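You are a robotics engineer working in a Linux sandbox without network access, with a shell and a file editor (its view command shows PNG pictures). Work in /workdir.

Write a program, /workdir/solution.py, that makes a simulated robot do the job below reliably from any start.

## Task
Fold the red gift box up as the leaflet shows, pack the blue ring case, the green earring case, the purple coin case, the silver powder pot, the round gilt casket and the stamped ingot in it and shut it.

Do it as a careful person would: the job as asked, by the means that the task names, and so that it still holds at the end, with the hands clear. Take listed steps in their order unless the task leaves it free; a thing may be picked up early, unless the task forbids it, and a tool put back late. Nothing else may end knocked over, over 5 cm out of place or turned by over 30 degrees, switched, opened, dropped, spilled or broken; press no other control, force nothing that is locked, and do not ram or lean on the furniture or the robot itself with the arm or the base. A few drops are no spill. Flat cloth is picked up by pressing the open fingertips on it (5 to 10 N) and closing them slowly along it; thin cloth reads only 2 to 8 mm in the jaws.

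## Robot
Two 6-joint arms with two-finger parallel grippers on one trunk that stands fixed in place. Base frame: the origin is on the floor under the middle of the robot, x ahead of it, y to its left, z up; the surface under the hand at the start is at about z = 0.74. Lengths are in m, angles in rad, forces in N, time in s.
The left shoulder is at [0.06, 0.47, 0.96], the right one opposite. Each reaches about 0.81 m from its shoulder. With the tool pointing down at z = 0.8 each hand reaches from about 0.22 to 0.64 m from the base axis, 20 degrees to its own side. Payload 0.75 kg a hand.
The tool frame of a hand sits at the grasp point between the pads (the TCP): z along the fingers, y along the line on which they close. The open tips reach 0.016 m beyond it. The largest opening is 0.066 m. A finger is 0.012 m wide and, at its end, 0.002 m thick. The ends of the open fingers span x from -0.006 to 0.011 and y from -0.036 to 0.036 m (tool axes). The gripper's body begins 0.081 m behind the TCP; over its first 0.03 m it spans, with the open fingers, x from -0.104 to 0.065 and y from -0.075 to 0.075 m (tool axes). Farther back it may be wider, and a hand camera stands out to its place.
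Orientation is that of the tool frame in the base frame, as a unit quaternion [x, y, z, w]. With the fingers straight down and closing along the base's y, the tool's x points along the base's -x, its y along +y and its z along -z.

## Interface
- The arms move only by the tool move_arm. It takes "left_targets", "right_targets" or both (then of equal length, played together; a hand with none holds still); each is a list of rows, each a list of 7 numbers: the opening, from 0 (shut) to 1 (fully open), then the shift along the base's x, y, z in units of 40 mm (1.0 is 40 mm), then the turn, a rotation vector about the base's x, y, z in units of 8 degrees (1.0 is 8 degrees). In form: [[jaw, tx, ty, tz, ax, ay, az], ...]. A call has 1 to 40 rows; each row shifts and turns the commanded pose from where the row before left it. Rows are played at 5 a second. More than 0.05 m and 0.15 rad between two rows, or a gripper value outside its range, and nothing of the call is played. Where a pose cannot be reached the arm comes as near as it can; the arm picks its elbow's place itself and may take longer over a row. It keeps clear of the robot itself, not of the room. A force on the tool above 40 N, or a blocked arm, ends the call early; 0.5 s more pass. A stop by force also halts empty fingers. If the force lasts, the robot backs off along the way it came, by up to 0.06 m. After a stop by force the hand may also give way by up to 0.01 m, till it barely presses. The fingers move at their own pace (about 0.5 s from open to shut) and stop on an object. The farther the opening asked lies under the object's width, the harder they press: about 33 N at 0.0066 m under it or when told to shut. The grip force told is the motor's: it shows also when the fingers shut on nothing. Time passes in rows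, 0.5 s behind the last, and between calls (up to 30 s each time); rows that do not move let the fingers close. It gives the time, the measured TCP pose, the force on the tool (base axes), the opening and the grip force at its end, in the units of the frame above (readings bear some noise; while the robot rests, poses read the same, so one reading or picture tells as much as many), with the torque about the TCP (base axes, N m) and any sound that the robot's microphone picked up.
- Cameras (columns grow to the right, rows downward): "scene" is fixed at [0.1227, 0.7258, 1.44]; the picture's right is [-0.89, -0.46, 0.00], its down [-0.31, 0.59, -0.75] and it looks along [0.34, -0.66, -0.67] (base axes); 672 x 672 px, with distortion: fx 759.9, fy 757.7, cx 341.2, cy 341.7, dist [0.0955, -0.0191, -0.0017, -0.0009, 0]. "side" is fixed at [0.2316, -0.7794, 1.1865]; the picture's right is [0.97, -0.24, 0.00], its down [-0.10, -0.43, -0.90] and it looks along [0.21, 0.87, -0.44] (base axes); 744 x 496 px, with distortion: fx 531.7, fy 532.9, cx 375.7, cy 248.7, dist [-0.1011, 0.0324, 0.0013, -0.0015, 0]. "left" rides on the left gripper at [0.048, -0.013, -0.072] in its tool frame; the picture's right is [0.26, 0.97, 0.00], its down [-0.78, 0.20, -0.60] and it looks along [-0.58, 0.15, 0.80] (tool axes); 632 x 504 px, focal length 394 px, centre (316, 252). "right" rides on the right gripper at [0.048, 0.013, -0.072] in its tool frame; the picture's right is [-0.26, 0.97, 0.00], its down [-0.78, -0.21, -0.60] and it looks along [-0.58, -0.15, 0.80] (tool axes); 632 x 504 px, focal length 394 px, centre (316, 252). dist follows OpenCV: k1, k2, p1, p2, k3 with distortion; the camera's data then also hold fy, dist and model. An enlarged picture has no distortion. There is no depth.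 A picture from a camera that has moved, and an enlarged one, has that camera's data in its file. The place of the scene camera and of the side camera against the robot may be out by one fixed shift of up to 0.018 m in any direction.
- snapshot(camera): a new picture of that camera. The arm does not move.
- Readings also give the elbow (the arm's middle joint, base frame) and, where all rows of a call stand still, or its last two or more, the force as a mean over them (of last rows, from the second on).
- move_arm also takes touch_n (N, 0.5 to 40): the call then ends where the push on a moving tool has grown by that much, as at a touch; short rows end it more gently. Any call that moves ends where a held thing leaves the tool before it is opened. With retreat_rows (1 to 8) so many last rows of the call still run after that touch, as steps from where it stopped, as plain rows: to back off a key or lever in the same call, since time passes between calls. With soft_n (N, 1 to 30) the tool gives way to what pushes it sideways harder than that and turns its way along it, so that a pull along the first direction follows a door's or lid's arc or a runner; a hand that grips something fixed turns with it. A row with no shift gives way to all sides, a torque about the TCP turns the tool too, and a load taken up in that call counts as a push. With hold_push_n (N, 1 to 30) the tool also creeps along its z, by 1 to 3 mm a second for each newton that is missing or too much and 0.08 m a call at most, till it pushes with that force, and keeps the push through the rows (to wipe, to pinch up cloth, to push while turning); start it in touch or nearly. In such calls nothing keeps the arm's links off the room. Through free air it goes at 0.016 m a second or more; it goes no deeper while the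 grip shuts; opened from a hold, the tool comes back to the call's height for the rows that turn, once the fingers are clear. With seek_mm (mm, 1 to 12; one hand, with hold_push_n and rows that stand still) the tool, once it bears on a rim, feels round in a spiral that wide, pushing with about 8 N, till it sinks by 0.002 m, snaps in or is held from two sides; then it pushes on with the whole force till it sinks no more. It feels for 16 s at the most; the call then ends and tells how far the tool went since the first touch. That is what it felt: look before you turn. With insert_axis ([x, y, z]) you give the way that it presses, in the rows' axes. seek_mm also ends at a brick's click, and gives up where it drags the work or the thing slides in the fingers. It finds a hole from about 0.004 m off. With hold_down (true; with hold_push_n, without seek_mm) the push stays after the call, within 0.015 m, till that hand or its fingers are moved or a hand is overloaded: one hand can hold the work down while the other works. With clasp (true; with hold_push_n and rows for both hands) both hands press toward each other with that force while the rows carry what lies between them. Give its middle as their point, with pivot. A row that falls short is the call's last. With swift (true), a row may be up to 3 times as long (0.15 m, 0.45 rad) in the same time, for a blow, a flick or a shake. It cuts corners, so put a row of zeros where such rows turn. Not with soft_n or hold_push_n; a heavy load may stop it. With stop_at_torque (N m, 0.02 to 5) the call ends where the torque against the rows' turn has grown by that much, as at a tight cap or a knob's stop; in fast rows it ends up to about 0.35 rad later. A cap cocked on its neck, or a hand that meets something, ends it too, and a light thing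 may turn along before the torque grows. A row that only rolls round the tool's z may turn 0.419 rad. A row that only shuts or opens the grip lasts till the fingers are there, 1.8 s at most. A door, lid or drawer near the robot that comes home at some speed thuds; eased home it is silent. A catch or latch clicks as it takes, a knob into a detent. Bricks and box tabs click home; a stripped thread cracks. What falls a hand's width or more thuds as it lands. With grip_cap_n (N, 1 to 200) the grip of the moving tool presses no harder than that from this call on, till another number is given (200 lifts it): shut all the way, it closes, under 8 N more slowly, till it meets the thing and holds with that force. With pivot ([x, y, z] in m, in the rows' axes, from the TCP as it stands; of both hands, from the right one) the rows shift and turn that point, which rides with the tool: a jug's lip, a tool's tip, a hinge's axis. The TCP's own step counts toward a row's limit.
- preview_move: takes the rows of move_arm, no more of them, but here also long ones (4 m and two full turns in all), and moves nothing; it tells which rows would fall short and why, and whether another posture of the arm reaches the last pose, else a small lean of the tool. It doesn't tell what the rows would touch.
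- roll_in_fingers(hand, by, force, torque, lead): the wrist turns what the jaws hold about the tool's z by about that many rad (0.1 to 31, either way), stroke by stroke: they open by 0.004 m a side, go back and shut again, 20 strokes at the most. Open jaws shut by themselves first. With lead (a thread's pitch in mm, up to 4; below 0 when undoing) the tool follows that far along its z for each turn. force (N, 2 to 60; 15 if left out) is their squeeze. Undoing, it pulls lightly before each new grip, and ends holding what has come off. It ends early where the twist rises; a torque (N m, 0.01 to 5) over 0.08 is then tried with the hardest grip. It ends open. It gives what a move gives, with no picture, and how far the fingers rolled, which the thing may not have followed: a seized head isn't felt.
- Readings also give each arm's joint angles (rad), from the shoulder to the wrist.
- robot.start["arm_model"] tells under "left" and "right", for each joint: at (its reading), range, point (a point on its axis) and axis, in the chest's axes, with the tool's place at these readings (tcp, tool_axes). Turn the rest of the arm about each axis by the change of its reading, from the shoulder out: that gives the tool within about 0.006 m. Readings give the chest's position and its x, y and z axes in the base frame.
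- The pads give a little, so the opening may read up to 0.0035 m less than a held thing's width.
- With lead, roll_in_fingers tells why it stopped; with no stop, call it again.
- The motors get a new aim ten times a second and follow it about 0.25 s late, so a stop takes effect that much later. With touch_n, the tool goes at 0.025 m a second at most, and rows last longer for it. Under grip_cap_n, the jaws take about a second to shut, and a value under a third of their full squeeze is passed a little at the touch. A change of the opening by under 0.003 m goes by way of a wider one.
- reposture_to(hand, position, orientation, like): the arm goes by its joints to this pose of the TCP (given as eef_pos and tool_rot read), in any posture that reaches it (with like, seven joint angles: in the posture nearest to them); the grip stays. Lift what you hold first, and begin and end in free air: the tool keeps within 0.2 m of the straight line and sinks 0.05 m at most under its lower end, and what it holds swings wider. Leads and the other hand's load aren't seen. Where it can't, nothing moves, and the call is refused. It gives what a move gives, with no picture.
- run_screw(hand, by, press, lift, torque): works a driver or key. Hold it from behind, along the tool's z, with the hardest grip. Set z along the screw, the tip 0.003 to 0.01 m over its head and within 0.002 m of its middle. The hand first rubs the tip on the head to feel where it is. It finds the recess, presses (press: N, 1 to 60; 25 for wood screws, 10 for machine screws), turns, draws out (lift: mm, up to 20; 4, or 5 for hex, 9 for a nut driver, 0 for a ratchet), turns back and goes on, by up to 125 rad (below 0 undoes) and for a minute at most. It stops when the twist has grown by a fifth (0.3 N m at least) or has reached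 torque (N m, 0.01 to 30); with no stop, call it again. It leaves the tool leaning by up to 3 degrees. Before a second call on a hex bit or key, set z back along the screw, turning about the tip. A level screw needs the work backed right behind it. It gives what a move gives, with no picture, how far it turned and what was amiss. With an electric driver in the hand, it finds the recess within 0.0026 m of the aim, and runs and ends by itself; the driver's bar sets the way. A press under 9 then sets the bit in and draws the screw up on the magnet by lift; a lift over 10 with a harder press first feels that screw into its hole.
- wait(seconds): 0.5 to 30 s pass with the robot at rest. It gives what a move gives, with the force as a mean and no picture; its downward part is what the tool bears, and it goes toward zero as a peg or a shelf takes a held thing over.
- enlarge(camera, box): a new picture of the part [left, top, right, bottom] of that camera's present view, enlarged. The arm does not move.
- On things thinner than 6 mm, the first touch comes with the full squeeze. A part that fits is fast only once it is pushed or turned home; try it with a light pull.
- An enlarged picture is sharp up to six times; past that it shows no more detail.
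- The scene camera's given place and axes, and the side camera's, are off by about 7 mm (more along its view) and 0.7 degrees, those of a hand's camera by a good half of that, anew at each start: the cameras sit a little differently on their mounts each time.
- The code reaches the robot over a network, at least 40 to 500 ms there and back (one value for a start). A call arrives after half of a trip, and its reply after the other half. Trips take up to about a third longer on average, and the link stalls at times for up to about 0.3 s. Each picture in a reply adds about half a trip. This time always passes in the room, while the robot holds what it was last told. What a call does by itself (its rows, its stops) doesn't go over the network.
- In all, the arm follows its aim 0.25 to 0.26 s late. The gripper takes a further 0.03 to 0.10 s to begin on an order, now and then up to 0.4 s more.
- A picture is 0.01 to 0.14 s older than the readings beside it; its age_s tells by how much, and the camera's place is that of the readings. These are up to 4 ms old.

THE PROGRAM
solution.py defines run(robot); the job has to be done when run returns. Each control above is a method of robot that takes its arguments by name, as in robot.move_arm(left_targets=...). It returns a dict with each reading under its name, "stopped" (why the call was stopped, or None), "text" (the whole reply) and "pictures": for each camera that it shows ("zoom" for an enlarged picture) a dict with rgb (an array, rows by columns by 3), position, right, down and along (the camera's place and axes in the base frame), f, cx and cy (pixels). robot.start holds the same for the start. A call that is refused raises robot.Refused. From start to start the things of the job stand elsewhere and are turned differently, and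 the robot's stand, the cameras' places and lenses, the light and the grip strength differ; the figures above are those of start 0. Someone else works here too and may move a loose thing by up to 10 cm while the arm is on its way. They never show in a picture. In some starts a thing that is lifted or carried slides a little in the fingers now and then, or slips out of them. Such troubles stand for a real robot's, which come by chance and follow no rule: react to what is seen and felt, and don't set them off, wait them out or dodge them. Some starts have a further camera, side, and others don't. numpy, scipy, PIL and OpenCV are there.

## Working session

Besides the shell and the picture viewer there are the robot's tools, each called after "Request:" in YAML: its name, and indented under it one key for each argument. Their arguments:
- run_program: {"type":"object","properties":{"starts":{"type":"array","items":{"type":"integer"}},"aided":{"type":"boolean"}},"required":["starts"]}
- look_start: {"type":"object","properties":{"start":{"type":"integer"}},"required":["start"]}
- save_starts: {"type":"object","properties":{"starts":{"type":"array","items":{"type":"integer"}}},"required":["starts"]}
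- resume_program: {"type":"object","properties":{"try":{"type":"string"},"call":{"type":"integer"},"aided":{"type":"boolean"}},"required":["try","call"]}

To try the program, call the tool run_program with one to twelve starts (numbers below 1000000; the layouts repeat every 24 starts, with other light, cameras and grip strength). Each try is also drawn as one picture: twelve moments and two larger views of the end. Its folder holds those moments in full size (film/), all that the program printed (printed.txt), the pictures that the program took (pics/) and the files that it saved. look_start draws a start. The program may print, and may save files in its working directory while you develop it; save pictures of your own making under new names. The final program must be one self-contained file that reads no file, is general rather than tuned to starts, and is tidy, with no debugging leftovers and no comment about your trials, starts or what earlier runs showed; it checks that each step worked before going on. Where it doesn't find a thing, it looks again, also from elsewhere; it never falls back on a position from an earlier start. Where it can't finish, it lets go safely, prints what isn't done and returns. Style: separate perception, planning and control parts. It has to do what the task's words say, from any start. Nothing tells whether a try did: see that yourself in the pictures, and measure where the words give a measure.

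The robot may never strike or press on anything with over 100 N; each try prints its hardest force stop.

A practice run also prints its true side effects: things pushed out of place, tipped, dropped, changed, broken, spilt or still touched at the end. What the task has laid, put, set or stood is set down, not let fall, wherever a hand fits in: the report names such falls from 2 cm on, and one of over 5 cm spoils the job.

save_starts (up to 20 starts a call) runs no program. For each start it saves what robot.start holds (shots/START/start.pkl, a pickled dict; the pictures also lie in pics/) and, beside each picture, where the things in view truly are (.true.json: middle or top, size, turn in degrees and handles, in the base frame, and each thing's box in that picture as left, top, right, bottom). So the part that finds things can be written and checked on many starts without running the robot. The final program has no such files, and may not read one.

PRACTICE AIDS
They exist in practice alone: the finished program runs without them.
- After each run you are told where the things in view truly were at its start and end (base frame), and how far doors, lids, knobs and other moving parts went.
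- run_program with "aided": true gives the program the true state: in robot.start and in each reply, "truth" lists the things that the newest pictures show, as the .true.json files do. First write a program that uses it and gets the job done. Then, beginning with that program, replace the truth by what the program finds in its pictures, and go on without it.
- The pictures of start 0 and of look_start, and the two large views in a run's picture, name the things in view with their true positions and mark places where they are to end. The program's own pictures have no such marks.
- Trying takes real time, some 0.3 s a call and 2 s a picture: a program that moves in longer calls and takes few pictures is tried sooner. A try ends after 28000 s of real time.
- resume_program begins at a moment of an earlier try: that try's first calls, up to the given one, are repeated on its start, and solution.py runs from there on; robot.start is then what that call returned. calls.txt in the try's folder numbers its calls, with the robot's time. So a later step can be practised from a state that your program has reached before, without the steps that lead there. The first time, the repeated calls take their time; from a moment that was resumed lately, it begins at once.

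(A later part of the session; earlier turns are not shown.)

```bash
cd /workdir; cat fin/3_planning.py
```

```text
# ======================================================================================================================
# Planning. A pose is (place of the fingertips, tool axes) in the base frame.
# ======================================================================================================================

def outward(hand, place):
    """The level direction from a hand's shoulder to a place."""
    return unit((place - shoulder(hand)) * [1, 1, 0])


def reaches(est, hand, poses, spare=0.014):
    """Whether a hand reaches all these poses with this much to spare, outward and downward."""
    for tips, axes in poses:
        q = est.joints(hand, tips, axes)
        if q is None or q[1] > JOINT_HIGH[1] - 4.4 * spare or est.joints(hand, tips + spare * outward(hand, tips), axes) is None:
            return False
    return True


def pulled_in(est, hand, tips, axes):
    """The pose, drawn toward the shoulder as far as it takes to reach it."""
    for back in np.arange(0, 0.2, 0.005):
        if reaches(est, hand, [(tips - back * outward(hand, tips), axes)]):
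            return tips - back * outward(hand, tips), axes
    return tips, axes


def card_height(est):
    return max(outline[:, 2].max() for outline in panel_outlines(est.angles))


# ---- Places to rest and to look from

BOX_VIEWS = ((45, 75, 0, 0.27), (75, 62, 45, 0.24), (20, 62, -60, 0.24), (45, 88, 60, 0.22))
TABLE_VIEWS = ((0.30, 0.30, -25, 100, 0), (0.42, 0.42, 0, 95, 50), (0.44, 0.22, -30, 92, -55),
               (0.27, 0.40, 0, 105, 0), (0.42, 0.33, -10, 100, 0), (0.42, 0.16, -30, 100, -30),
               (0.33, 0.20, -35, 105, 80), (0.35, 0.48, 5, 100, -70), (0.42, 0.50, 5, 100, 0))


def home_pose(hand):
    return np.array([0.33, 0.36 * SIDE[hand], 0.95]), aim(-20 * SIDE[hand], 80)


def box_view(est, hand, point, azimuth, pitch, roll, distance):
    """The pose from which a hand's camera sees a point from this distance."""
    axes = aim(-azimuth * SIDE[hand], pitch, -roll * SIDE[hand])
    mount_axes, mount_place = est.mount(hand)
    return pulled_in(est, hand, point - axes @ (mount_axes[:, 2] * distance + mount_place - TIP), axes)


def table_view(hand, x, y, azimuth, pitch, roll):
    return np.array([x, y * SIDE[hand], 0.97]), aim(azimuth * SIDE[hand], pitch, roll * SIDE[hand])


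# ---- Where the box is to stand for each piece of work

Station = namedtuple('Station', 'pose slack')


def plan_stations(edge):
    """Near flaps are worked with their edge beyond the table's, the rest where the arms reach them upright."""
    stations = {
        'side-': (edge + 0.118, 0.06, 0.012, 0.03, 4),
        'side+': (0.405, 0.06, 0.012, 0.02, 5),
        'back ears': (0.395, 0.05, 0.012, 0.015, 3.5),
        'front': (0.405, -0.06, 0.012, 0.015, 3.5),
        'wing-': (edge + 0.113, 0.0, 0.008, 0.02, 1.7),
        'lid': (0.41, 0.0, 0.012, 0.02, 3.5),
    }
    return {name: Station(np.array([x, y, 0.0]), np.array([dx, dy, np.radians(yaw)]))
            for name, (x, y, dx, dy, yaw) in stations.items()}


def stands_at(est, station, leeway=1.0):
    return np.all(np.abs(est.box - station.pose) <= station.slack * leeway)


def moved_with(pose, start, end):
    """Where a pose goes when the box goes from one (x, y, yaw) to another."""
    turned = rot_z(end[2] - start[2])
    return np.r_[end[:2], 0] + turned @ (pose[0] - np.r_[start[:2], 0]), turned @ pose[1]


# ---- Grips on the card

Line = namedtuple('Line', 'at out width along')
CREASES = {
    'side+': Line((96.6, 0), (1, 0), 46.4, 40), 'side-': Line((-96.6, 0), (-1, 0), 46.4, 40),
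    'wing+': Line((92, 194), (1, 0), 38.5, 8), 'wing-': Line((-92, 194), (-1, 0), 38.5, 8),
    'flap': Line((0, 244), (0, 1), 38.5, 20), 'inner': Line((0, -119.5), (0, -1), 49.5, 10),
    'front': Line((0, -69), (0, -1), 47, 0),
}


class Grip:
    """Tool poses astride a line on the card, for a tool that leans along that line toward its shoulder.

    The inner fingertip is their pivot. A tilt above 0 brings the outer finger up over the line.
    """

    def __init__(self, est, hand, line, lean):
        self.est, self.hand, self.line, self.lean = est, hand, line, lean
        self.out = est.way(*line.out)
        self.axis = np.cross(self.out, UP)
        middle = est.at(*line.at, THICK)
        self.homeward = self.axis * np.sign(self.axis @ (shoulder(hand) - middle))
        self.origin = middle + self.homeward * line.along / 1000
        upright, aside = heading(lean)
        along, x = -UP * upright - self.homeward * aside, self.homeward * upright - UP * aside
        self.axes = np.stack([x, np.cross(along, x), along], 1)

    def anew(self):
        """The same grip where the box is now known to be."""
        return Grip(self.est, self.hand, self.line, self.lean)

    def pivot(self, inset):
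        return self.origin - self.out * inset / 1000

    def pose(self, inset, gap, tilt, lift=0.0):
        """The inner fingertip stands inset mm inside the line and lift mm over the card."""
        tilted = turn(self.axis * np.radians(tilt))
        middle = tilted @ (self.out * gap / 2 - self.axes[:, 0] * 5 * np.sign(self.lean))
        heel = 1.8 * max(0.0, np.sin(np.radians(tilt)))
        return self.pivot(inset) + (middle + UP * (lift + heel)) / 1000, tilted @ self.axes

    def key(self, y, z, gap, tilt):
        """For a line along X: the inner fingertip is at Y and at this height over the table."""
        return self.pose((self.line.at[1] - y) * self.line.out[1], gap, tilt, z - THICK)

    def astride(self, angle, depth):
        """The fingertips are so far down a flap that stands at this angle."""
        run, rise = heading(angle) * (self.line.width - depth)
        return self.pose(-run, 0, angle - 90, rise - THICK / 2)

    def lookout(self):
        tips, axes = self.pose(55, WIDE, 0, 105)
        return tips + self.homeward * 0.04, axes

    def settle(self, tips, inset, gap, tilt):
        """Takes the place where the fingertips have come to stand as that of this pose."""
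        self.origin = self.origin + np.clip(tips - self.pose(inset, gap, tilt)[0], -0.004, 0.004)


def choose_grip(est, name, poses, hands=tuple(SIDE), least=0):
    """The most upright grip on a crease with which a hand reaches all of poses(grip)."""
    for lean in range(least, 40, 2):
        for hand in hands:
            grip = Grip(est, hand, CREASES[name], lean)
            if reaches(est, hand, poses(grip)):
                return grip
    raise Failed(f'no hand reaches the {name}')


def choose_hold(est, hand, at, least, height=0.0):
    """A grip and a tilt for shut fingertips that hold the card down, leaning out of the other hand's way."""
    for tilt, lean in sorted(((t, l) for t in range(least, 50, 4) for l in range(0, 30, 4)), key=np.linalg.norm):
        grip = Grip(est, hand, Line(at, (0, SIDE[hand]), 0, 0), lean)
        grip.origin = grip.origin + UP * height / 1000
        if reaches(est, hand, [grip.pose(0, 0, -tilt, lift) for lift in (0, 60)]):
            return grip, -tilt
    raise Failed(f'the {hand} hand cannot hold the card down')


def crease_poses(grip):
    return [grip.pose(10, 62, -4), grip.pose(10, 62, 0, 55), grip.pose(14, 38, 50), grip.pose(44, 30, 42),
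            grip.pose(44, WIDE, 0, 55)]


def flap_reach(width, angle):
    """How far beyond its crease (mm) a flap's edge stands."""
    return heading(angle) @ [width, THICK / 2]


def prised(width, rest, inset, level, tilt):
    """For a flap pinched between its edge and the card inside its crease, at the tilt level, and then tilted:
    its angle, the inner fingertip's inset and the gap."""
    rise = np.degrees(np.arctan2(width * np.sin(np.radians(rest)) - THICK / 2, inset + flap_reach(width, rest))) - level
    inside, chord = inset * np.interp(tilt, [15, 45], [1, 0.4]), np.radians(rise + tilt)
    angle = chord + np.arcsin(inside / width * np.sin(chord))
    span = inside * np.cos(chord) + width * np.cos(angle - chord)
    return np.degrees(angle), inside, span * np.cos(np.radians(rise)) - 1


def wrap_gap(width, inset, angle, tilt):
    """The gap at which the outer finger touches a flap at this angle."""
    (run, rise), (upright, aside), along = heading(angle), heading(tilt), np.linspace(0, width, 60)
    x = inset + along * run + THICK / 2 * rise
    z = along * rise - THICK / 2 * (1 + run) - 1.8 * aside
    across, up = x * upright + z * aside, z * upright - x * aside
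    return across[up >= min(0, up.max())].max()


def ear_pose(est, name, angle, flip, lean, back=0.0):
    """The fingers pinch an ear from above; lean is in the ear's plane and back (mm) is along the fingers."""
    sign, end = (1 if name[-1] == '+' else -1), (1 if name.startswith('back') else -1)
    axes, shift = panel_poses({PANELS[name].parent: 87, name: angle})[name]
    tool = rot_z(est.box[2]) @ axes @ rot_z(np.radians(lean)) @ frame([-sign, 0, 0], flip * UP)
    place = axes @ [sign * 122.6, 104 if end > 0 else -108, THICK / 2] + shift * 1000
    return est.at(*place) - tool[:, 2] * back / 1000, tool


def choose_ear_turn(est, hand, name, start, end):
    """Gives pose(angle, back) for turning an ear between these angles within the wrist's range."""
    leans = range(-24, 25, 6)
    ways = [(flip, first, last) for flip in (1, -1) for first in leans for last in leans]
    for flip, first, last in sorted(ways, key=lambda w: abs(w[1] - w[2]) + 0.4 * (abs(w[1]) + abs(w[2]))):
        def pose(angle, back=0.0):
            return ear_pose(est, name, angle, flip, np.interp(angle, [70, 157], [first, last]), back)

        poses = [pose(angle) for angle in np.linspace(start, end, 7)]
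        if reaches(est, hand, poses + [pose(start, 70), pose(90, 70)]):
            postures = np.array([est.joints(hand, *p) for p in poses])
            if np.abs(np.diff(postures, axis=0)).max() < 1 and np.abs(postures[:, 5]).max() < 2.98:
                return pose
    raise Failed(f'the {name} is out of reach')


def choose_drag(est, hand, spot, end):
    """The first and last pose of a fingertip that drags the blank by this spot (mm) to a new pose."""
    start = est.at(*spot, THICK)
    finish = moved_with((start, np.eye(3)), est.box, end)[0]
    x, y, _ = outward(hand, (start + finish) / 2)
    for pitch in range(80, 50, -3):
        axes = aim(np.degrees(np.arctan2(y, x)), pitch)
        if reaches(est, hand, [(place + UP * z, axes) for place in (start, finish) for z in (0, 0.08)]):
            return start, finish, axes
    raise Failed('the blank is out of reach')


# ---- Paths across the box, as keys (Y, height, gap, tilt) for the inner fingertip

def between(keys, stride):
    """Keys filled in so that none is more than about stride mm from the one before."""
    keys, path = np.array(keys, float), []
    for a, b in zip(keys, keys[1:]):
        y, z, gap, tilt = np.abs(b - a)
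        path += list(np.linspace(a, b, int(max(np.hypot(y, z), gap / 1.5, tilt * 1.2) / stride) + 2)[1:])
    return path


def by_outer_finger(y, z, gap, tilt, outside=-1):
    """The key at which the outer fingertip is at this Y and height."""
    run, rise = heading(tilt) * gap
    return y - outside * run, z - rise, gap, tilt


def on_inner_wall(top, inner, down, tilt, spare=0.0):
    """The inner fingertip is so far down the inner wall while the outer finger backs the front wall."""
    strip, wall = heading(top)[::-1], heading(top + inner)[::-1]
    y, z = np.array([-69, 48.5]) + 7 * strip + down * wall + THICK / 2 * np.array([-wall[1], wall[0]])
    return y, z, (y + 70.5) / np.cos(np.radians(tilt)) + spare, tilt


def clamping(front, top, beyond):
    """The shut fingertips are on the inner wall, so far beyond the front wall's edge."""
    y, z = np.array([-69, THICK / 2]) + (47 * heading(front) + beyond * heading(front + top)) * [-1, 1]
    return y, z, 0, front + top - 90


def on_lid(back, lid, along, gap, tilt):
    """The lower fingertip is on the lid's outside, so far from its hinge."""
    wall, cover = heading(back), heading(back + lid)
    y, z = np.array([69, THICK / 2]) + 47 * wall + along * cover + THICK / 2 * np.array([cover[1], -cover[0]])
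    return by_outer_finger(y, z, gap, tilt, 1)


PLOUGH = [by_outer_finger(y, z, 30, -42) for y, z in ((-182, 34), (-180, 6), (-154, 6), (-149, 24), (-139, 45), (-124, 62))]
ASTRIDE = [(*clamping(48, 10, 44)[:3], -40), clamping(48, 10, 30), clamping(46, 10, 10)]
BEND = [clamping(46, 8, -0.5), clamping(38, 35, 0), clamping(26, 65, 0.5), clamping(14, 95, 1.5), clamping(5, 128, 2.5)]
UNBEND = [clamping(9, 100, 2.5), clamping(13, 76, 2), clamping(13, 76, 110)]
FROM_FLAT = [by_outer_finger(y, z, WIDE, tilt) for y, z, tilt in (
    (-150, 75, -42), (-136, 22, -42), (-124, 4.5, -42), (-110, 4.5, -42), (-104, 20, -44), (-96, 31, -48), (-84, 39, -52),
    (-71, 41, -52))]
FROM_RAISED = [by_outer_finger(y, z, WIDE, tilt) for y, z, tilt in (
    (-150, 75, -50), (-130, 24, -52), (-104, 22, -54), (-92, 31, -54), (-80, 38, -54), (-71, 41, -52))]
ROLL = [FROM_FLAT[-1], on_inner_wall(60, 15, 34, -32), on_inner_wall(72, 28, 35, -14), on_inner_wall(82, 42, 36, -4),
        on_inner_wall(88, 58, 39, 0), on_inner_wall(84, 74, 42, 0)]
LID_ENTRY = [by_outer_finger(y, z, WIDE, -52, 1) for y, z in ((275, 90), (262, 7), (225, 7))]
LID_UP = [LID_ENTRY[-1], on_lid(14, 2, 98, WIDE, -52), on_lid(28, 9, 94, WIDE, -52), on_lid(44, 19, 92, WIDE, -52),
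          on_lid(62, 30, 93, 60, -52), on_lid(77, 42, 97, 50, -50), on_lid(88, 54, 102, 46, -48)]
LID_DOWN = [LID_UP[-1], on_lid(90, 63, 104, 36, -46), on_lid(90, 72, 105, 14, -43), on_lid(90, 80, 106, 0, -40)]
LID_HOME = [LID_DOWN[-1], on_lid(90, 86, 108, 0, -38), on_lid(90, 90.5, 110, 0, -36)]


def lid_lift_pose(grip, flap, angle, top, back=0.0):
    """The fingers pinch the flap while lid and back wall rise as one to this angle, of top at the most."""
    tilt = flap - 90 + angle * (top - 12) / top
    y, z = np.array([69, THICK / 2]) + 175 * heading(angle) + (20 + back) * heading(tilt + 90)
    return grip.key(y, z, 0, tilt)


# ---- Moving the things

SLOTS = {'blue ring case': (50, 26), 'green earring case': (0, 33), 'purple coin case': (50, -23),
         'silver powder pot': (-50, 26), 'round gilt casket': (-50, -23), 'stamped ingot': (0, -20)}
GRIP_HEIGHT, HOVER = 0.006, 0.052


class Hold(namedtuple('Hold', 'place closing lean span gap')):
    """How the fingers stand round a thing on its floor: they close along this heading, on this span, and lean about it."""

    def pose(self, lift=0.0):
        along = np.r_[heading(self.closing), 0]
        return self.place + UP * (GRIP_HEIGHT + lift), frame(turn(along * np.radians(self.lean)) @ -UP, along)


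Transfer = namedtuple('Transfer', 'hand pick put')


def in_box_frame(est, points):
    return (np.asarray(points)[..., :2] - est.box[:2]) @ rot_z(est.box[2])[:2, :2] * 1000


def floor_under(est, at):
    """The height of what a thing lies on: the table, or card that lies flat on it."""
    point = tuple(in_box_frame(est, at) / 1000)
    flat = [outline for outline in panel_outlines(est.angles) if outline[:, 2].max() < 0.008]
    on_card = any(cv2.pointPolygonTest(outline[:, :2].astype(np.float32), point, False) > 0 for outline in flat)
    return TABLE + on_card * THICK / 1000


def obstacles(est, table, name):
    """Points on the standing card and on the other things."""
    card = place_marks(panel_poses(est.angles), slice(None))[0]
    points = [card[card[:, 2] > 0.012] @ rot_z(est.box[2]).T + est.at(0, 0)]
    for other in table.items.values():
        if other.name != name:
            corners = other.at + footprint(ITEMS[other.name], other.yaw)
            rim = np.linspace(corners, np.roll(corners, 1, 0), 6).reshape(-1, 2)
            points.append(np.c_[rim, np.full(len(rim), TABLE + ITEMS[other.name].height / 1000)])
    return np.vstack(points)


def fouls(hold, points):
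    """Whether any of the points lies in or between the fingers, or in the gripper's body."""
    tips, axes = hold.pose()
    x, y, back = ((points - tips) @ axes * [1000, 1000, -1000]).T
    fingers = (back > -2) & (np.abs(x) < 7 + 0.36 * back) & (np.abs(y) < hold.gap / 2 + 2 + 0.42 * back)
    return np.any(fingers | (back > 90) & (x > -112) & (x < 68) & (np.abs(y) < 80))


class Mover:
    """Plans how one thing is picked up and set down, clear of everything else."""

    def __init__(self, est, table, item, wrists):
        self.est, self.table, self.item, self.wrists = est, table, item, wrists
        self.kind = ITEMS[item.name]
        self.points, self.clutter = obstacles(est, table, item.name), table.clutter()

    def cost(self, hand, hold, wrist):
        """How awkward a hold is for a hand whose wrist comes from this angle; infinite if it cannot be had."""
        poses = [hold.pose(lift) for lift in (0, 0.065)]
        if not reaches(self.est, hand, poses, 0.005) or fouls(hold, self.points):
            return np.inf
        roll = self.est.joints(hand, *poses[0])[5]
        body = poses[0][0] + (np.linspace(BODY, BODY[[2, 3, 6, 7, 0, 1, 4, 5]], 5).reshape(-1, 3) - TIP) @ poses[0][1].T
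        if abs(roll) > 2.9 or body[:, 2].min() < TABLE + 0.015:
            return np.inf
        crowding = self.clutter[self.table.cells(body)].mean()
        tightness = (WIDE - hold.gap) / 4 + (hold.span - self.kind.width) / 2 + 12 * (not reaches(self.est, hand, poses[:1]))
        return 2 * abs(roll) + 2 * abs(roll - wrist) + 150 * crowding + tightness

    def picks(self, hand, lean, longest):
        kind, place = self.kind, np.r_[self.item.at, floor_under(self.est, self.item.at)]
        spans = {angle: kind.length if angle % 180 == 0 else kind.width for angle in range(0, 360, 15 if kind.round else 90)}
        holds = [Hold(place, np.degrees(self.item.yaw) + angle, lean, span, gap)
                 for angle, span in spans.items() if span <= longest for gap in (WIDE, span + 12)]
        return [(self.cost(hand, hold, self.wrists[hand]), hold) for hold in holds]

    def plan(self, targets, closings, most_lean, longest):
        """The cheapest transfer to the first of the targets that can be had, or None."""
        picks = {(hand, lean): min(self.picks(hand, lean, longest), key=lambda option: option[0])
                 for hand in SIDE for lean in range(-most_lean, most_lean + 1, 4)}
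        for target in targets:
            options = []
            for (hand, lean), (cost, pick) in picks.items():
                for closing in closings if np.isfinite(cost) else ():
                    put = Hold(target, closing, lean, pick.span, pick.span + 8)
                    options.append((cost + abs(lean) + self.cost(hand, put, 0), Transfer(hand, pick, put)))
            cost, transfer = min(options, key=lambda option: option[0], default=(np.inf, None))
            if np.isfinite(cost):
                return transfer
        return None

    def into_box(self):
        closing = np.degrees(self.est.box[2])
        return self.plan([self.est.at(*SLOTS[self.item.name], THICK)], (closing, closing + 180), 16, self.kind.width)

    def aside(self, margin):
        """To the nearest bare spot that is within easy reach and this far from the work (a map of distances)."""
        grid, size = self.table.GRID, radius(self.kind)
        free = (margin > size + 0.03) & (self.table.room() > size + 0.02)
        for other in self.table.items.values():
            free &= np.linalg.norm(grid[..., :2] - other.at, axis=-1) > 0.08
        hand = 'left' if self.item.at[1] > self.est.box[1] else 'right'
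        span = np.linalg.norm((grid - shoulder(hand))[..., :2], axis=-1)
        free &= (span > 0.28) & (span < 0.55) & ((grid[..., 1] - self.est.box[1]) * SIDE[hand] > 0)
        spots = grid[::2, ::2][free[::2, ::2]]
        spots = spots[np.argsort(np.linalg.norm(spots[:, :2] - self.item.at, axis=1))[:40]]
        return self.plan(spots, range(0, 360, 30), 52, self.kind.length)


def work_margin(table, route):
    """For each cell of the table's grid: its distance from what card and fingers sweep along this route."""
    outlines = [outline[:, :2] for outline in panel_outlines({})]
    fingers = np.array(rectangle(-35, 35, -225, -160)) / 1000
    swept = [outline @ rot_z(pose[2])[:2, :2].T + pose[:2] for a, b in zip(route, route[1:])
             for pose in np.linspace(a, b, 8) for outline in outlines]
    swept += [fingers + pose[:2] for pose in route[1:]]
    mask = filled(table.votes.shape, [((outline - table.GRID[0, 0, :2]) / table.CELL)[:, ::-1] for outline in swept])
    return cv2.distanceTransform((mask == 0).astype(np.uint8), cv2.DIST_L2, 5) * table.CELL
```

```bash
cd /workdir; sed -n 1,400p fin/4_control.py
```

```text
# ======================================================================================================================
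# Control
# ======================================================================================================================

Step = namedtuple('Step', 'gap place axes')
NO_PUSH = np.zeros(3)
SETTING = 17  # rows for which a crease is held, to set


class Hand:
    """Turns fingertip poses into steps for one arm, allowing for sag, joint friction and the push that is asked for.

    The methods that give steps go on from where the steps before them have left the goal.
    """
    LOWEST = np.maximum(JOINT_LOW + 0.01, [-np.inf, -np.inf, ELBOW_KINK + 0.1, -np.inf, -np.inf, -np.inf])

    def __init__(self, name, est, reply):
        self.name, self.est = name, est
        self.read(reply)
        self.goal, self.command, self.gap = self.q, self.reading, WIDE
        self.sense = np.zeros(6)  # the way in which each joint last moved
        self.bias = np.zeros(6)  # the learnt miss of each joint
        self.strain = np.zeros(6)  # how far the work is felt to push each joint back
        self.load = np.zeros(6)  # the wrench that is asked for, about the base's origin
        self.slack = False  # a stop has taken its push away
        self.in_step = True  # no stop has reset the robot's own command since
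        self.home_bias = self.bias  # the bias when it last came home in step

    def read(self, reply):
        place, quaternion, joints, torque, opening = (
            np.array(reply[f'{self.name}_{key}']) for key in ('eef_pos', 'tool_rot', 'joint angles', 'wrist_torque', 'opening'))
        self.reading = place, Rotation.from_quat(quaternion).as_matrix()
        finer, joints = inverse(self.name, *self.reading), np.delete(joints, 2)
        self.q = joints if finer is None or np.abs(finer - joints).max() > 0.05 else finer
        self.torque, self.opening = torque, float(opening) * 1000

    def pose(self):
        return self.est.tips(self.name, self.q)

    def aimed(self):
        return self.est.tips(self.name, self.goal)

    def miss(self):
        return np.linalg.norm(self.pose()[0] - self.aimed()[0])

    def posture(self, tips, axes):
        q = self.est.joints(self.name, tips, axes)
        if q is None:
            raise Failed(f'the {self.name} hand cannot reach {np.round(tips, 3)}')
        return q

    def play(self, postures, gap=None, push=None, at=None):
        """Steps through these postures. By the last one the hand is to push so (N), at the fingertips or at a point."""
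        gaps = np.broadcast_to(self.gap if gap is None else gap, len(postures))
        last = self.load
        if push is not None:
            last = np.r_[push, np.cross(self.est.tips(self.name, postures[-1])[0] if at is None else at, push)]
        steps = []
        for q, opening, load in zip(postures, gaps, np.linspace(self.load, last, len(postures) + 1)[1:]):
            self.sense = np.clip(self.sense + (q - self.goal) / 0.0005, -1, 1)
            self.goal = q
            wrench = np.r_[load[:3], load[3:] - np.cross(self.est.tool(self.name, q)[0], load[:3])]
            give = DEADBAND * self.sense - sag(self.name, q) + jacobian(self.name, q).T @ wrench / STIFFNESS
            told = np.clip(q + give + self.strain - self.bias, self.LOWEST, JOINT_HIGH - 0.006)
            steps.append(Step(float(opening), *forward(self.name, told)))
        self.gap, self.load = steps[-1].gap, last
        return steps

    def stay(self, rows, **how):
        return self.play([self.goal] * rows, **how)

    def path(self, poses, **how):
        return self.play([self.posture(*pose) for pose in poses], **how)

    def line(self, tips, axes=None, speed=0.1, rows=None, **how):
        start, turned = self.aimed()
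        swing = np.zeros(3) if axes is None else rotvec(axes @ turned.T)
        rows = rows or int(max(np.linalg.norm(tips - start) / (0.2 * speed), np.linalg.norm(swing) / 0.12)) + 1
        return self.path([(start + (tips - start) * u, turn(swing * u) @ turned) for u in np.arange(1, rows + 1) / rows], **how)

    def shift(self, offset, **how):
        return self.line(self.aimed()[0] + offset, **how)

    def glide(self, tips, axes, **how):
        """A straight way for the fingertips on which the tool turns as the joints would turn it."""
        (start, _), last = self.aimed(), self.posture(tips, axes)
        swing = np.abs(last - self.goal)
        rows = int(max(np.linalg.norm(tips - start) / 0.032, (swing[0] + swing[3] + swing[5]) / 0.2, swing.max() / 0.11)) + 1
        postures = []
        for place, q in zip(np.linspace(start, tips, rows + 1)[1:], np.linspace(self.goal, last, rows + 1)[1:]):
            straight = self.est.joints(self.name, place, self.est.tips(self.name, q)[1])
            postures.append(q if straight is None else straight)
        return self.play(postures, **how)

    def travel(self, tips, axes, gap=None):
        """Steps to a pose by way of a height at which the fingers clear the card."""
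        def raised(place, turned):
            height = TABLE + max(0.075, card_height(self.est) + 0.035)
            if place[2] >= height:
                return place, turned
            return pulled_in(self.est, self.name, np.r_[place[:2], height], turned)

        return self.line(*raised(*self.aimed())) + self.glide(*raised(tips, axes), gap=gap) + self.line(tips, axes)

    def feel(self, before, most):
        """Works out from the lag how hard the work pushes back (most N at the most), for the next steps to allow for."""
        lag, moved = self.goal - self.q + DEADBAND * self.sense + self.strain, self.q - before
        ran = np.abs(moved) > 0.002
        self.strain = np.where(ran, lag - DEADBAND * np.sign(moved), np.clip(self.strain, lag - DEADBAND, lag + DEADBAND))
        self.sense = np.where(ran, np.sign(moved), (lag - self.strain) / DEADBAND)
        force = np.linalg.solve(jacobian(self.name, self.q)[:3, :3].T, (STIFFNESS * self.strain)[:3])
        self.strain = np.r_[self.strain[:3] * most / max(most, np.linalg.norm(force)), np.clip(self.strain[3:], -0.05, 0.05)]
        self.goal = self.q

    def relax(self):
        """Goes on from where the arm is, with no allowance for a push back."""
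        self.goal, self.strain = self.q, np.zeros(6)


class Arms:
    """Plays steps on the robot and takes its pictures."""

    def __init__(self, robot, est):
        self.robot, self.est = robot, est
        self.hands = {name: Hand(name, est, robot.start) for name in SIDE}
        self.left, self.right = self.hands.values()
        self.clicks = 0

    def read(self, reply):
        self.clicks += 'click' in reply['text']
        for hand in self.hands.values():
            hand.read(reply)
        return reply

    @staticmethod
    def rows(steps):
        """The rows of move_arm for each hand, and for each row the number of the step that it leads to."""
        rows, owners, reached = {hand: [] for hand in steps}, [], {hand: hand.command for hand in steps}
        for k in range(max(map(len, steps.values()))):
            now = {hand: own[min(k, len(own) - 1)] for hand, own in steps.items()}
            moves = {hand: (step.place - reached[hand][0], rotvec(step.axes @ reached[hand][1].T)) for hand, step in now.items()}
            parts = int(max(max(np.linalg.norm(s) / 0.049, np.linalg.norm(t) / 0.148) for s, t in moves.values())) + 1
            owners += [k] * parts
            for hand, (shift, swing) in moves.items():
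                row = np.r_[np.clip(now[hand].gap / WIDE, 0, 1), shift / parts / 0.04, swing / parts / np.radians(8)]
                rows[hand] += [row.tolist()] * parts
                reached[hand] = now[hand][1:]
        return rows, owners

    def move(self, steps, learn=False, **options):
        """Plays each hand's steps, together, and tells whether they ran to their end.

        With learn, the end is in free air, so that what an arm then misses is its own error.
        """
        moving = list(steps)
        while True:
            steps = {**{hand: hand.stay(1) for hand in self.hands.values() if hand.slack}, **steps}
            rows, owners = self.rows(steps)
            count = len(owners) if len(owners) <= 40 else owners.index(owners[40])
            reply = self.read(self.robot.move_arm(**{f'{hand.name}_targets': own[:count] for hand, own in rows.items()}, **options))
            if reply['stopped']:
                for hand in self.hands.values():
                    hand.command, hand.slack, hand.in_step = hand.reading, hand not in moving, False
                row = re.search(r'row (\d+)', reply['text'])
                if 'held thing' not in reply['stopped'] or not row:
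                    for hand in moving:
                        hand.relax()
                        hand.load = np.zeros(6)
                    return False
                going_on = owners[min(int(row.group(1)), count) - 1]
            else:
                for hand, own in steps.items():
                    hand.command, hand.slack = own[min(owners[count - 1], len(own) - 1)][1:], False
                if count == len(owners):
                    break
                going_on = owners[count]
            steps = {hand: own[min(going_on, len(own) - 1):] for hand, own in steps.items()}
        for hand in moving if learn else ():
            hand.bias = hand.bias + 0.7 * np.clip(hand.q - hand.goal, -0.03, 0.03)
        return True

    def go(self, steps, **options):
        """A move through free air, which nothing may stop."""
        if not self.move(steps, learn=True, **options):
            raise Failed('an arm has met something on its way')

    def follow(self, hand, poses, gaps, most, chunk=2, exact=False):
        """Leads the fingertips along poses in short calls, making up for their lag under a load of up to most N."""
        gaps = np.broadcast_to(gaps, len(poses))
        for first in [*range(0, len(poses), chunk)] + [len(poses) - 1] * 3 * exact:
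            before = hand.q
            if not self.move({hand: hand.path(poses[first:first + chunk], gap=gaps[first:first + chunk])}):
                return False
            hand.feel(before, most)
            if first + chunk >= len(poses) and np.linalg.norm(hand.pose()[0] - poses[-1][0]) < 0.0012:
                break
        return True

    def repose(self, hand, pose):
        """Sends an arm to a pose by its joints, which also puts its command in step again."""
        q, before = hand.posture(*pose), hand.q
        place, axes = forward(hand.name, q)
        reply = self.read(self.robot.reposture_to(hand=hand.name, position=place.tolist(), like=np.insert(q, 2, 0).tolist(),
                                                  orientation=Rotation.from_matrix(axes).as_quat().tolist()))
        if reply['stopped']:
            raise Failed(f'the {hand.name} arm has met something on its way')
        hand.goal, hand.command, hand.sense, hand.load, hand.slack = q, (place, axes), np.sign(q - before), np.zeros(6), False
        hand.bias, hand.in_step = hand.home_bias, True

    def park(self, *hands):
        away = [hand for hand in hands or self.hands.values() if np.linalg.norm(hand.aimed()[0] - home_pose(hand.name)[0]) > 0.03]
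        if away:
            self.go({hand: hand.travel(*home_pose(hand.name), gap=WIDE) for hand in away})
        for hand in hands or self.hands.values():
            if hand.in_step and hand.miss() < 0.011:
                hand.home_bias = hand.bias
            elif hand in away or not hand.in_step:
                self.repose(hand, home_pose(hand.name))

    def picture(self, hand):
        est, other = self.est, self.left if hand is self.right else self.right
        view = View(self.robot.snapshot(camera=hand.name)['pictures'][hand.name])
        est.see_fingers(hand.name, view, hand.opening)
        if hand.name in est.fingers_seen:
            view.mask_robot(est.mount(hand.name), hand.opening, est.camera(hand.name, hand.q), arm_balls(other.name, other.q))
        return view

    def sight(self, hand):
        return TableView(self.picture(hand), self.est.camera(hand.name, hand.q))


# ---- Keeping track of the box

def recognise(est, hand, view, options=None):
    """Fits the box to a picture, searching ever more widely."""
    if est.see_box(hand.name, hand.q, view, options):
        return True
    est.disturb(0.008, 3)
    return est.see_box(hand.name, hand.q, view, options)


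def locate(arms, hand, options=None, point=(0, 20, 0), here=True):
    """Looks at the box from where the hand is, and then from other places until a picture bears the estimate out."""
    est = arms.est
    if here and recognise(est, hand, arms.picture(hand), options):
        return
    last = est.box
    for place in BOX_VIEWS:
        arms.go({hand: hand.travel(*box_view(est, hand.name, est.at(*point), *place), gap=WIDE)})
        view = arms.picture(hand)
        if recognise(est, hand, view, options):
            return
        shots = [(view, est.camera(hand.name, hand.q))]
        est.disturb(0.004, 2, find_box(shots, est.angles, last, 0.13, last[2] + np.radians(np.arange(-42, 43, 3))))
        if est.see_box(hand.name, hand.q, view, options):
            return
        est.disturb(0, 0, last)
    raise Failed('the box cannot be made out')


def any_angle(hinge):
    return [{hinge: angle} for angle in range(0, 127, 7)]


def hold_down(arms, hand, at, tilt, force, height=0.0, lean=NO_PUSH):
    """Presses the card down with the shut fingertips, and leaves them pressing."""
    grip, tilt = choose_hold(arms.est, hand.name, at, tilt, height)
    arms.go({hand: hand.travel(*grip.pose(0, 0, tilt, 8), gap=0)}, grip_cap_n=30)
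    landed = arms.move({hand: hand.line(*grip.pose(0, 0, tilt), rows=2, push=-UP * 7)})
    grip.settle(hand.pose()[0], 0, 0, tilt)
    if not (landed and arms.move({hand: hand.line(*grip.pose(0, 0, tilt), rows=1, push=lean - UP * force)})):
        raise Failed('the card cannot be held down')


def let_go(arms, *hands):
    for hand in hands:
        hand.relax()
    arms.move({hand: hand.shift(UP * 0.003, rows=1, push=NO_PUSH) + hand.shift(UP * 0.05) for hand in hands})


def slide(arms, to):
    """Drags the flat blank to a new pose under one fingertip of each hand."""
    est, spots = arms.est, {arms.left: (0, 180), arms.right: (0, -92)}
    drags = {hand: choose_drag(est, hand.name, spot, to) for hand, spot in spots.items()}
    arms.go({hand: hand.travel(start + UP * 0.008, axes, gap=0) for hand, (start, _, axes) in drags.items()}, grip_cap_n=30)
    if arms.move({hand: hand.line(start, rows=2, push=-UP * 8) for hand, (start, _, _) in drags.items()}):
        landed, steps = {hand: hand.pose()[0] for hand in spots}, {}
        rows = int(max(np.linalg.norm(end - start) for start, end, _ in drags.values()) / 0.009) + 3
        for hand, (start, end, axes) in drags.items():
            way = [(landed[hand] + moved_with((start, axes), est.box, pose)[0] - start, axes)
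                   for pose in np.linspace(est.box, to, rows + 1)[1:]]
            steps[hand] = hand.path(way[:2], push=unit(end - start) * 3 - UP * 10) + hand.path(way[2:] + way[-1:])
        arms.move(steps)
        left, right = (drags[hand][0] + hand.pose()[0] - landed[hand] for hand in spots)
        yaw = np.arctan2(right[0] - left[0], left[1] - right[1])
        est.disturb(0.008, 2, np.r_[right[:2] - rot_z(yaw)[:2, :2] @ spots[arms.right] / 1000, yaw])
    let_go(arms, *spots)
    arms.go({hand: hand.travel(*box_view(est, hand.name, est.at(*spot), *BOX_VIEWS[0]), gap=WIDE) for hand, spot in spots.items()})
    for hand in spots:
        locate(arms, hand)


def carry(arms, to):
    """Slides the box to a new pose, holding it by its near side wall."""
    est = arms.est
    angle = est.angles['side-']
    grip = choose_grip(est, 'side-', lambda g: [moved_with(g.astride(angle, depth), est.box, pose)
                                                for depth in (20, -50) for pose in (est.box, to)])
    hand = arms.hands[grip.hand]
    arms.go({hand: hand.travel(*grip.lookout(), gap=WIDE)}, grip_cap_n=30)
    locate(arms, hand)
    grip = grip.anew()
    arms.go({hand: hand.travel(*grip.astride(angle, -10), gap=40)})
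    if arms.move({hand: hand.line(*grip.astride(angle, 20)) + hand.stay(3, gap=0)}):
        start = hand.pose()
        rows = int(max(np.linalg.norm(moved_with(start, est.box, to)[0] - start[0]) / 0.012, abs(to[2] - est.box[2]) / 0.05)) + 1
        arms.move({hand: hand.path([moved_with(start, est.box, pose) for pose in np.linspace(est.box, to, rows + 1)[1:]])})
        end = hand.pose()
        yaw = rotvec(end[1] @ start[1].T)[2]
        est.disturb(0.004, 2, np.r_[(end[0] + rot_z(yaw) @ (est.at(0, 0) - start[0]))[:2], est.box[2] + yaw])
    arms.move({hand: hand.stay(2, gap=30) + hand.shift(-hand.pose()[1][:, 2] * 0.05)})
    arms.go({hand: hand.travel(*grip.anew().lookout(), gap=WIDE)})
    locate(arms, hand)


def bring(arms, station, leeway=1.0):
    """Moves the box until it stands at a station."""
    for _ in range(4):
        if stands_at(arms.est, station, leeway):
            return
        arms.park()
        (carry if arms.est.angles['side-'] > 60 else slide)(arms, station.pose)
        arms.park()
    if not stands_at(arms.est, station, 2 * leeway):
        raise Failed('the box cannot be moved to where it can be worked')


# ---- Creasing a flap that lies on the table

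def land(arms, grip, inset, gap, tilt):
    """Sets the open fingers down astride a flap, lightly."""
    hand = arms.hands[grip.hand]
    landed = arms.move({hand: hand.line(*grip.pose(inset, gap, tilt), rows=2, push=-UP * 10, at=grip.pivot(inset - 6))})
    grip.settle(hand.pose()[0], inset, gap, tilt)
    return landed


def leave(arms, grip, inset):
    """Unloads the fingers, opens them and lifts them off a flap."""
    hand = arms.hands[grip.hand]
    for _ in range(3):
        hand.relax()
        gap = hand.opening
        tilt, wider = np.degrees(rotvec(hand.pose()[1] @ grip.axes.T) @ grip.axis), min(WIDE, gap + 14)
        grip.settle(hand.pose()[0], inset, gap, tilt)
        steps = hand.line(*grip.pose(inset, gap, tilt, 3), rows=1, push=NO_PUSH)
        steps += hand.line(*grip.pose(inset, wider, tilt, 6), rows=2, gap=wider)
        if arms.move({hand: steps + hand.line(*grip.pose(inset, wider, 0, 55), speed=0.12, gap=WIDE)}, grip_cap_n=30):
            return
        arms.move({hand: hand.shift(UP * 0.012)})
    raise Failed('the fingers do not come off the card')


def prise(arms, grip, rest, trim):
    """Pinches a low flap between its edge and the card inside its crease and tilts it up. Gives the angle reached."""
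    hand, width = arms.hands[grip.hand], grip.line.width
    edge = flap_reach(width, rest)
    inset = min(11 if rest < 8 else 14, 59.5 - edge)
    gap = inset + edge + 6.5
    level = trim - np.degrees(3 / gap) - 0.8 if rest < 8 else -1.5
    arms.go({hand: hand.travel(*grip.pose(inset, gap, level, 7), gap=gap)}, grip_cap_n=30)
    idle, reached = hand.torque, 0.0
    for _ in range(7):
        landed = land(arms, grip, inset, gap, level)
        lever = (idle - hand.torque) @ grip.axis
        if not landed or lever > 0.08:
            break
        level += 0.7 if lever < -0.3 else 0.45  # the outer finger bears on the table, and must not
    steps = hand.line(*grip.pose(inset, gap, level), rows=1, push=-UP * 19, at=grip.pivot(inset - 6))
    steps += hand.line(*grip.pose(inset, inset + edge, level), rows=3, gap=0) + hand.stay(1)
    if landed and arms.move({hand: steps}, grip_cap_n=13) and hand.opening > edge - 8:
        tilts = np.linspace(level, 50, 10)[1:]
        angles, insets, gaps = prised(width, rest, inset, level, tilts)
        insets = insets + np.interp(tilts, [level, 5, 40], [0, 2, 6])
        poses = [grip.pose(*key) for key in zip(insets, gaps, tilts)]
        steps = hand.path(poses[:2], gap=gaps[:2] - 12, push=-UP * 19 - grip.out * 4, at=grip.pivot(-14))
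        arms.move({hand: steps + hand.path(poses[2:], gap=gaps[2:] - 12)})
        reached, inset = angles[-1], insets[-1]
    leave(arms, grip, inset)
    return reached


def wrap(arms, grip, rest, goal):
    """Closes the outer finger over a raised flap and lays it toward the inner one. Gives the angle reached."""
    hand, width = arms.hands[grip.hand], grip.line.width
    edge = flap_reach(width, rest)
    inset = min(width + 1, 61 - edge)
    angles = np.linspace(rest, min(goal, 146) if inset < width - 12 else goal, 22)[1:]
```

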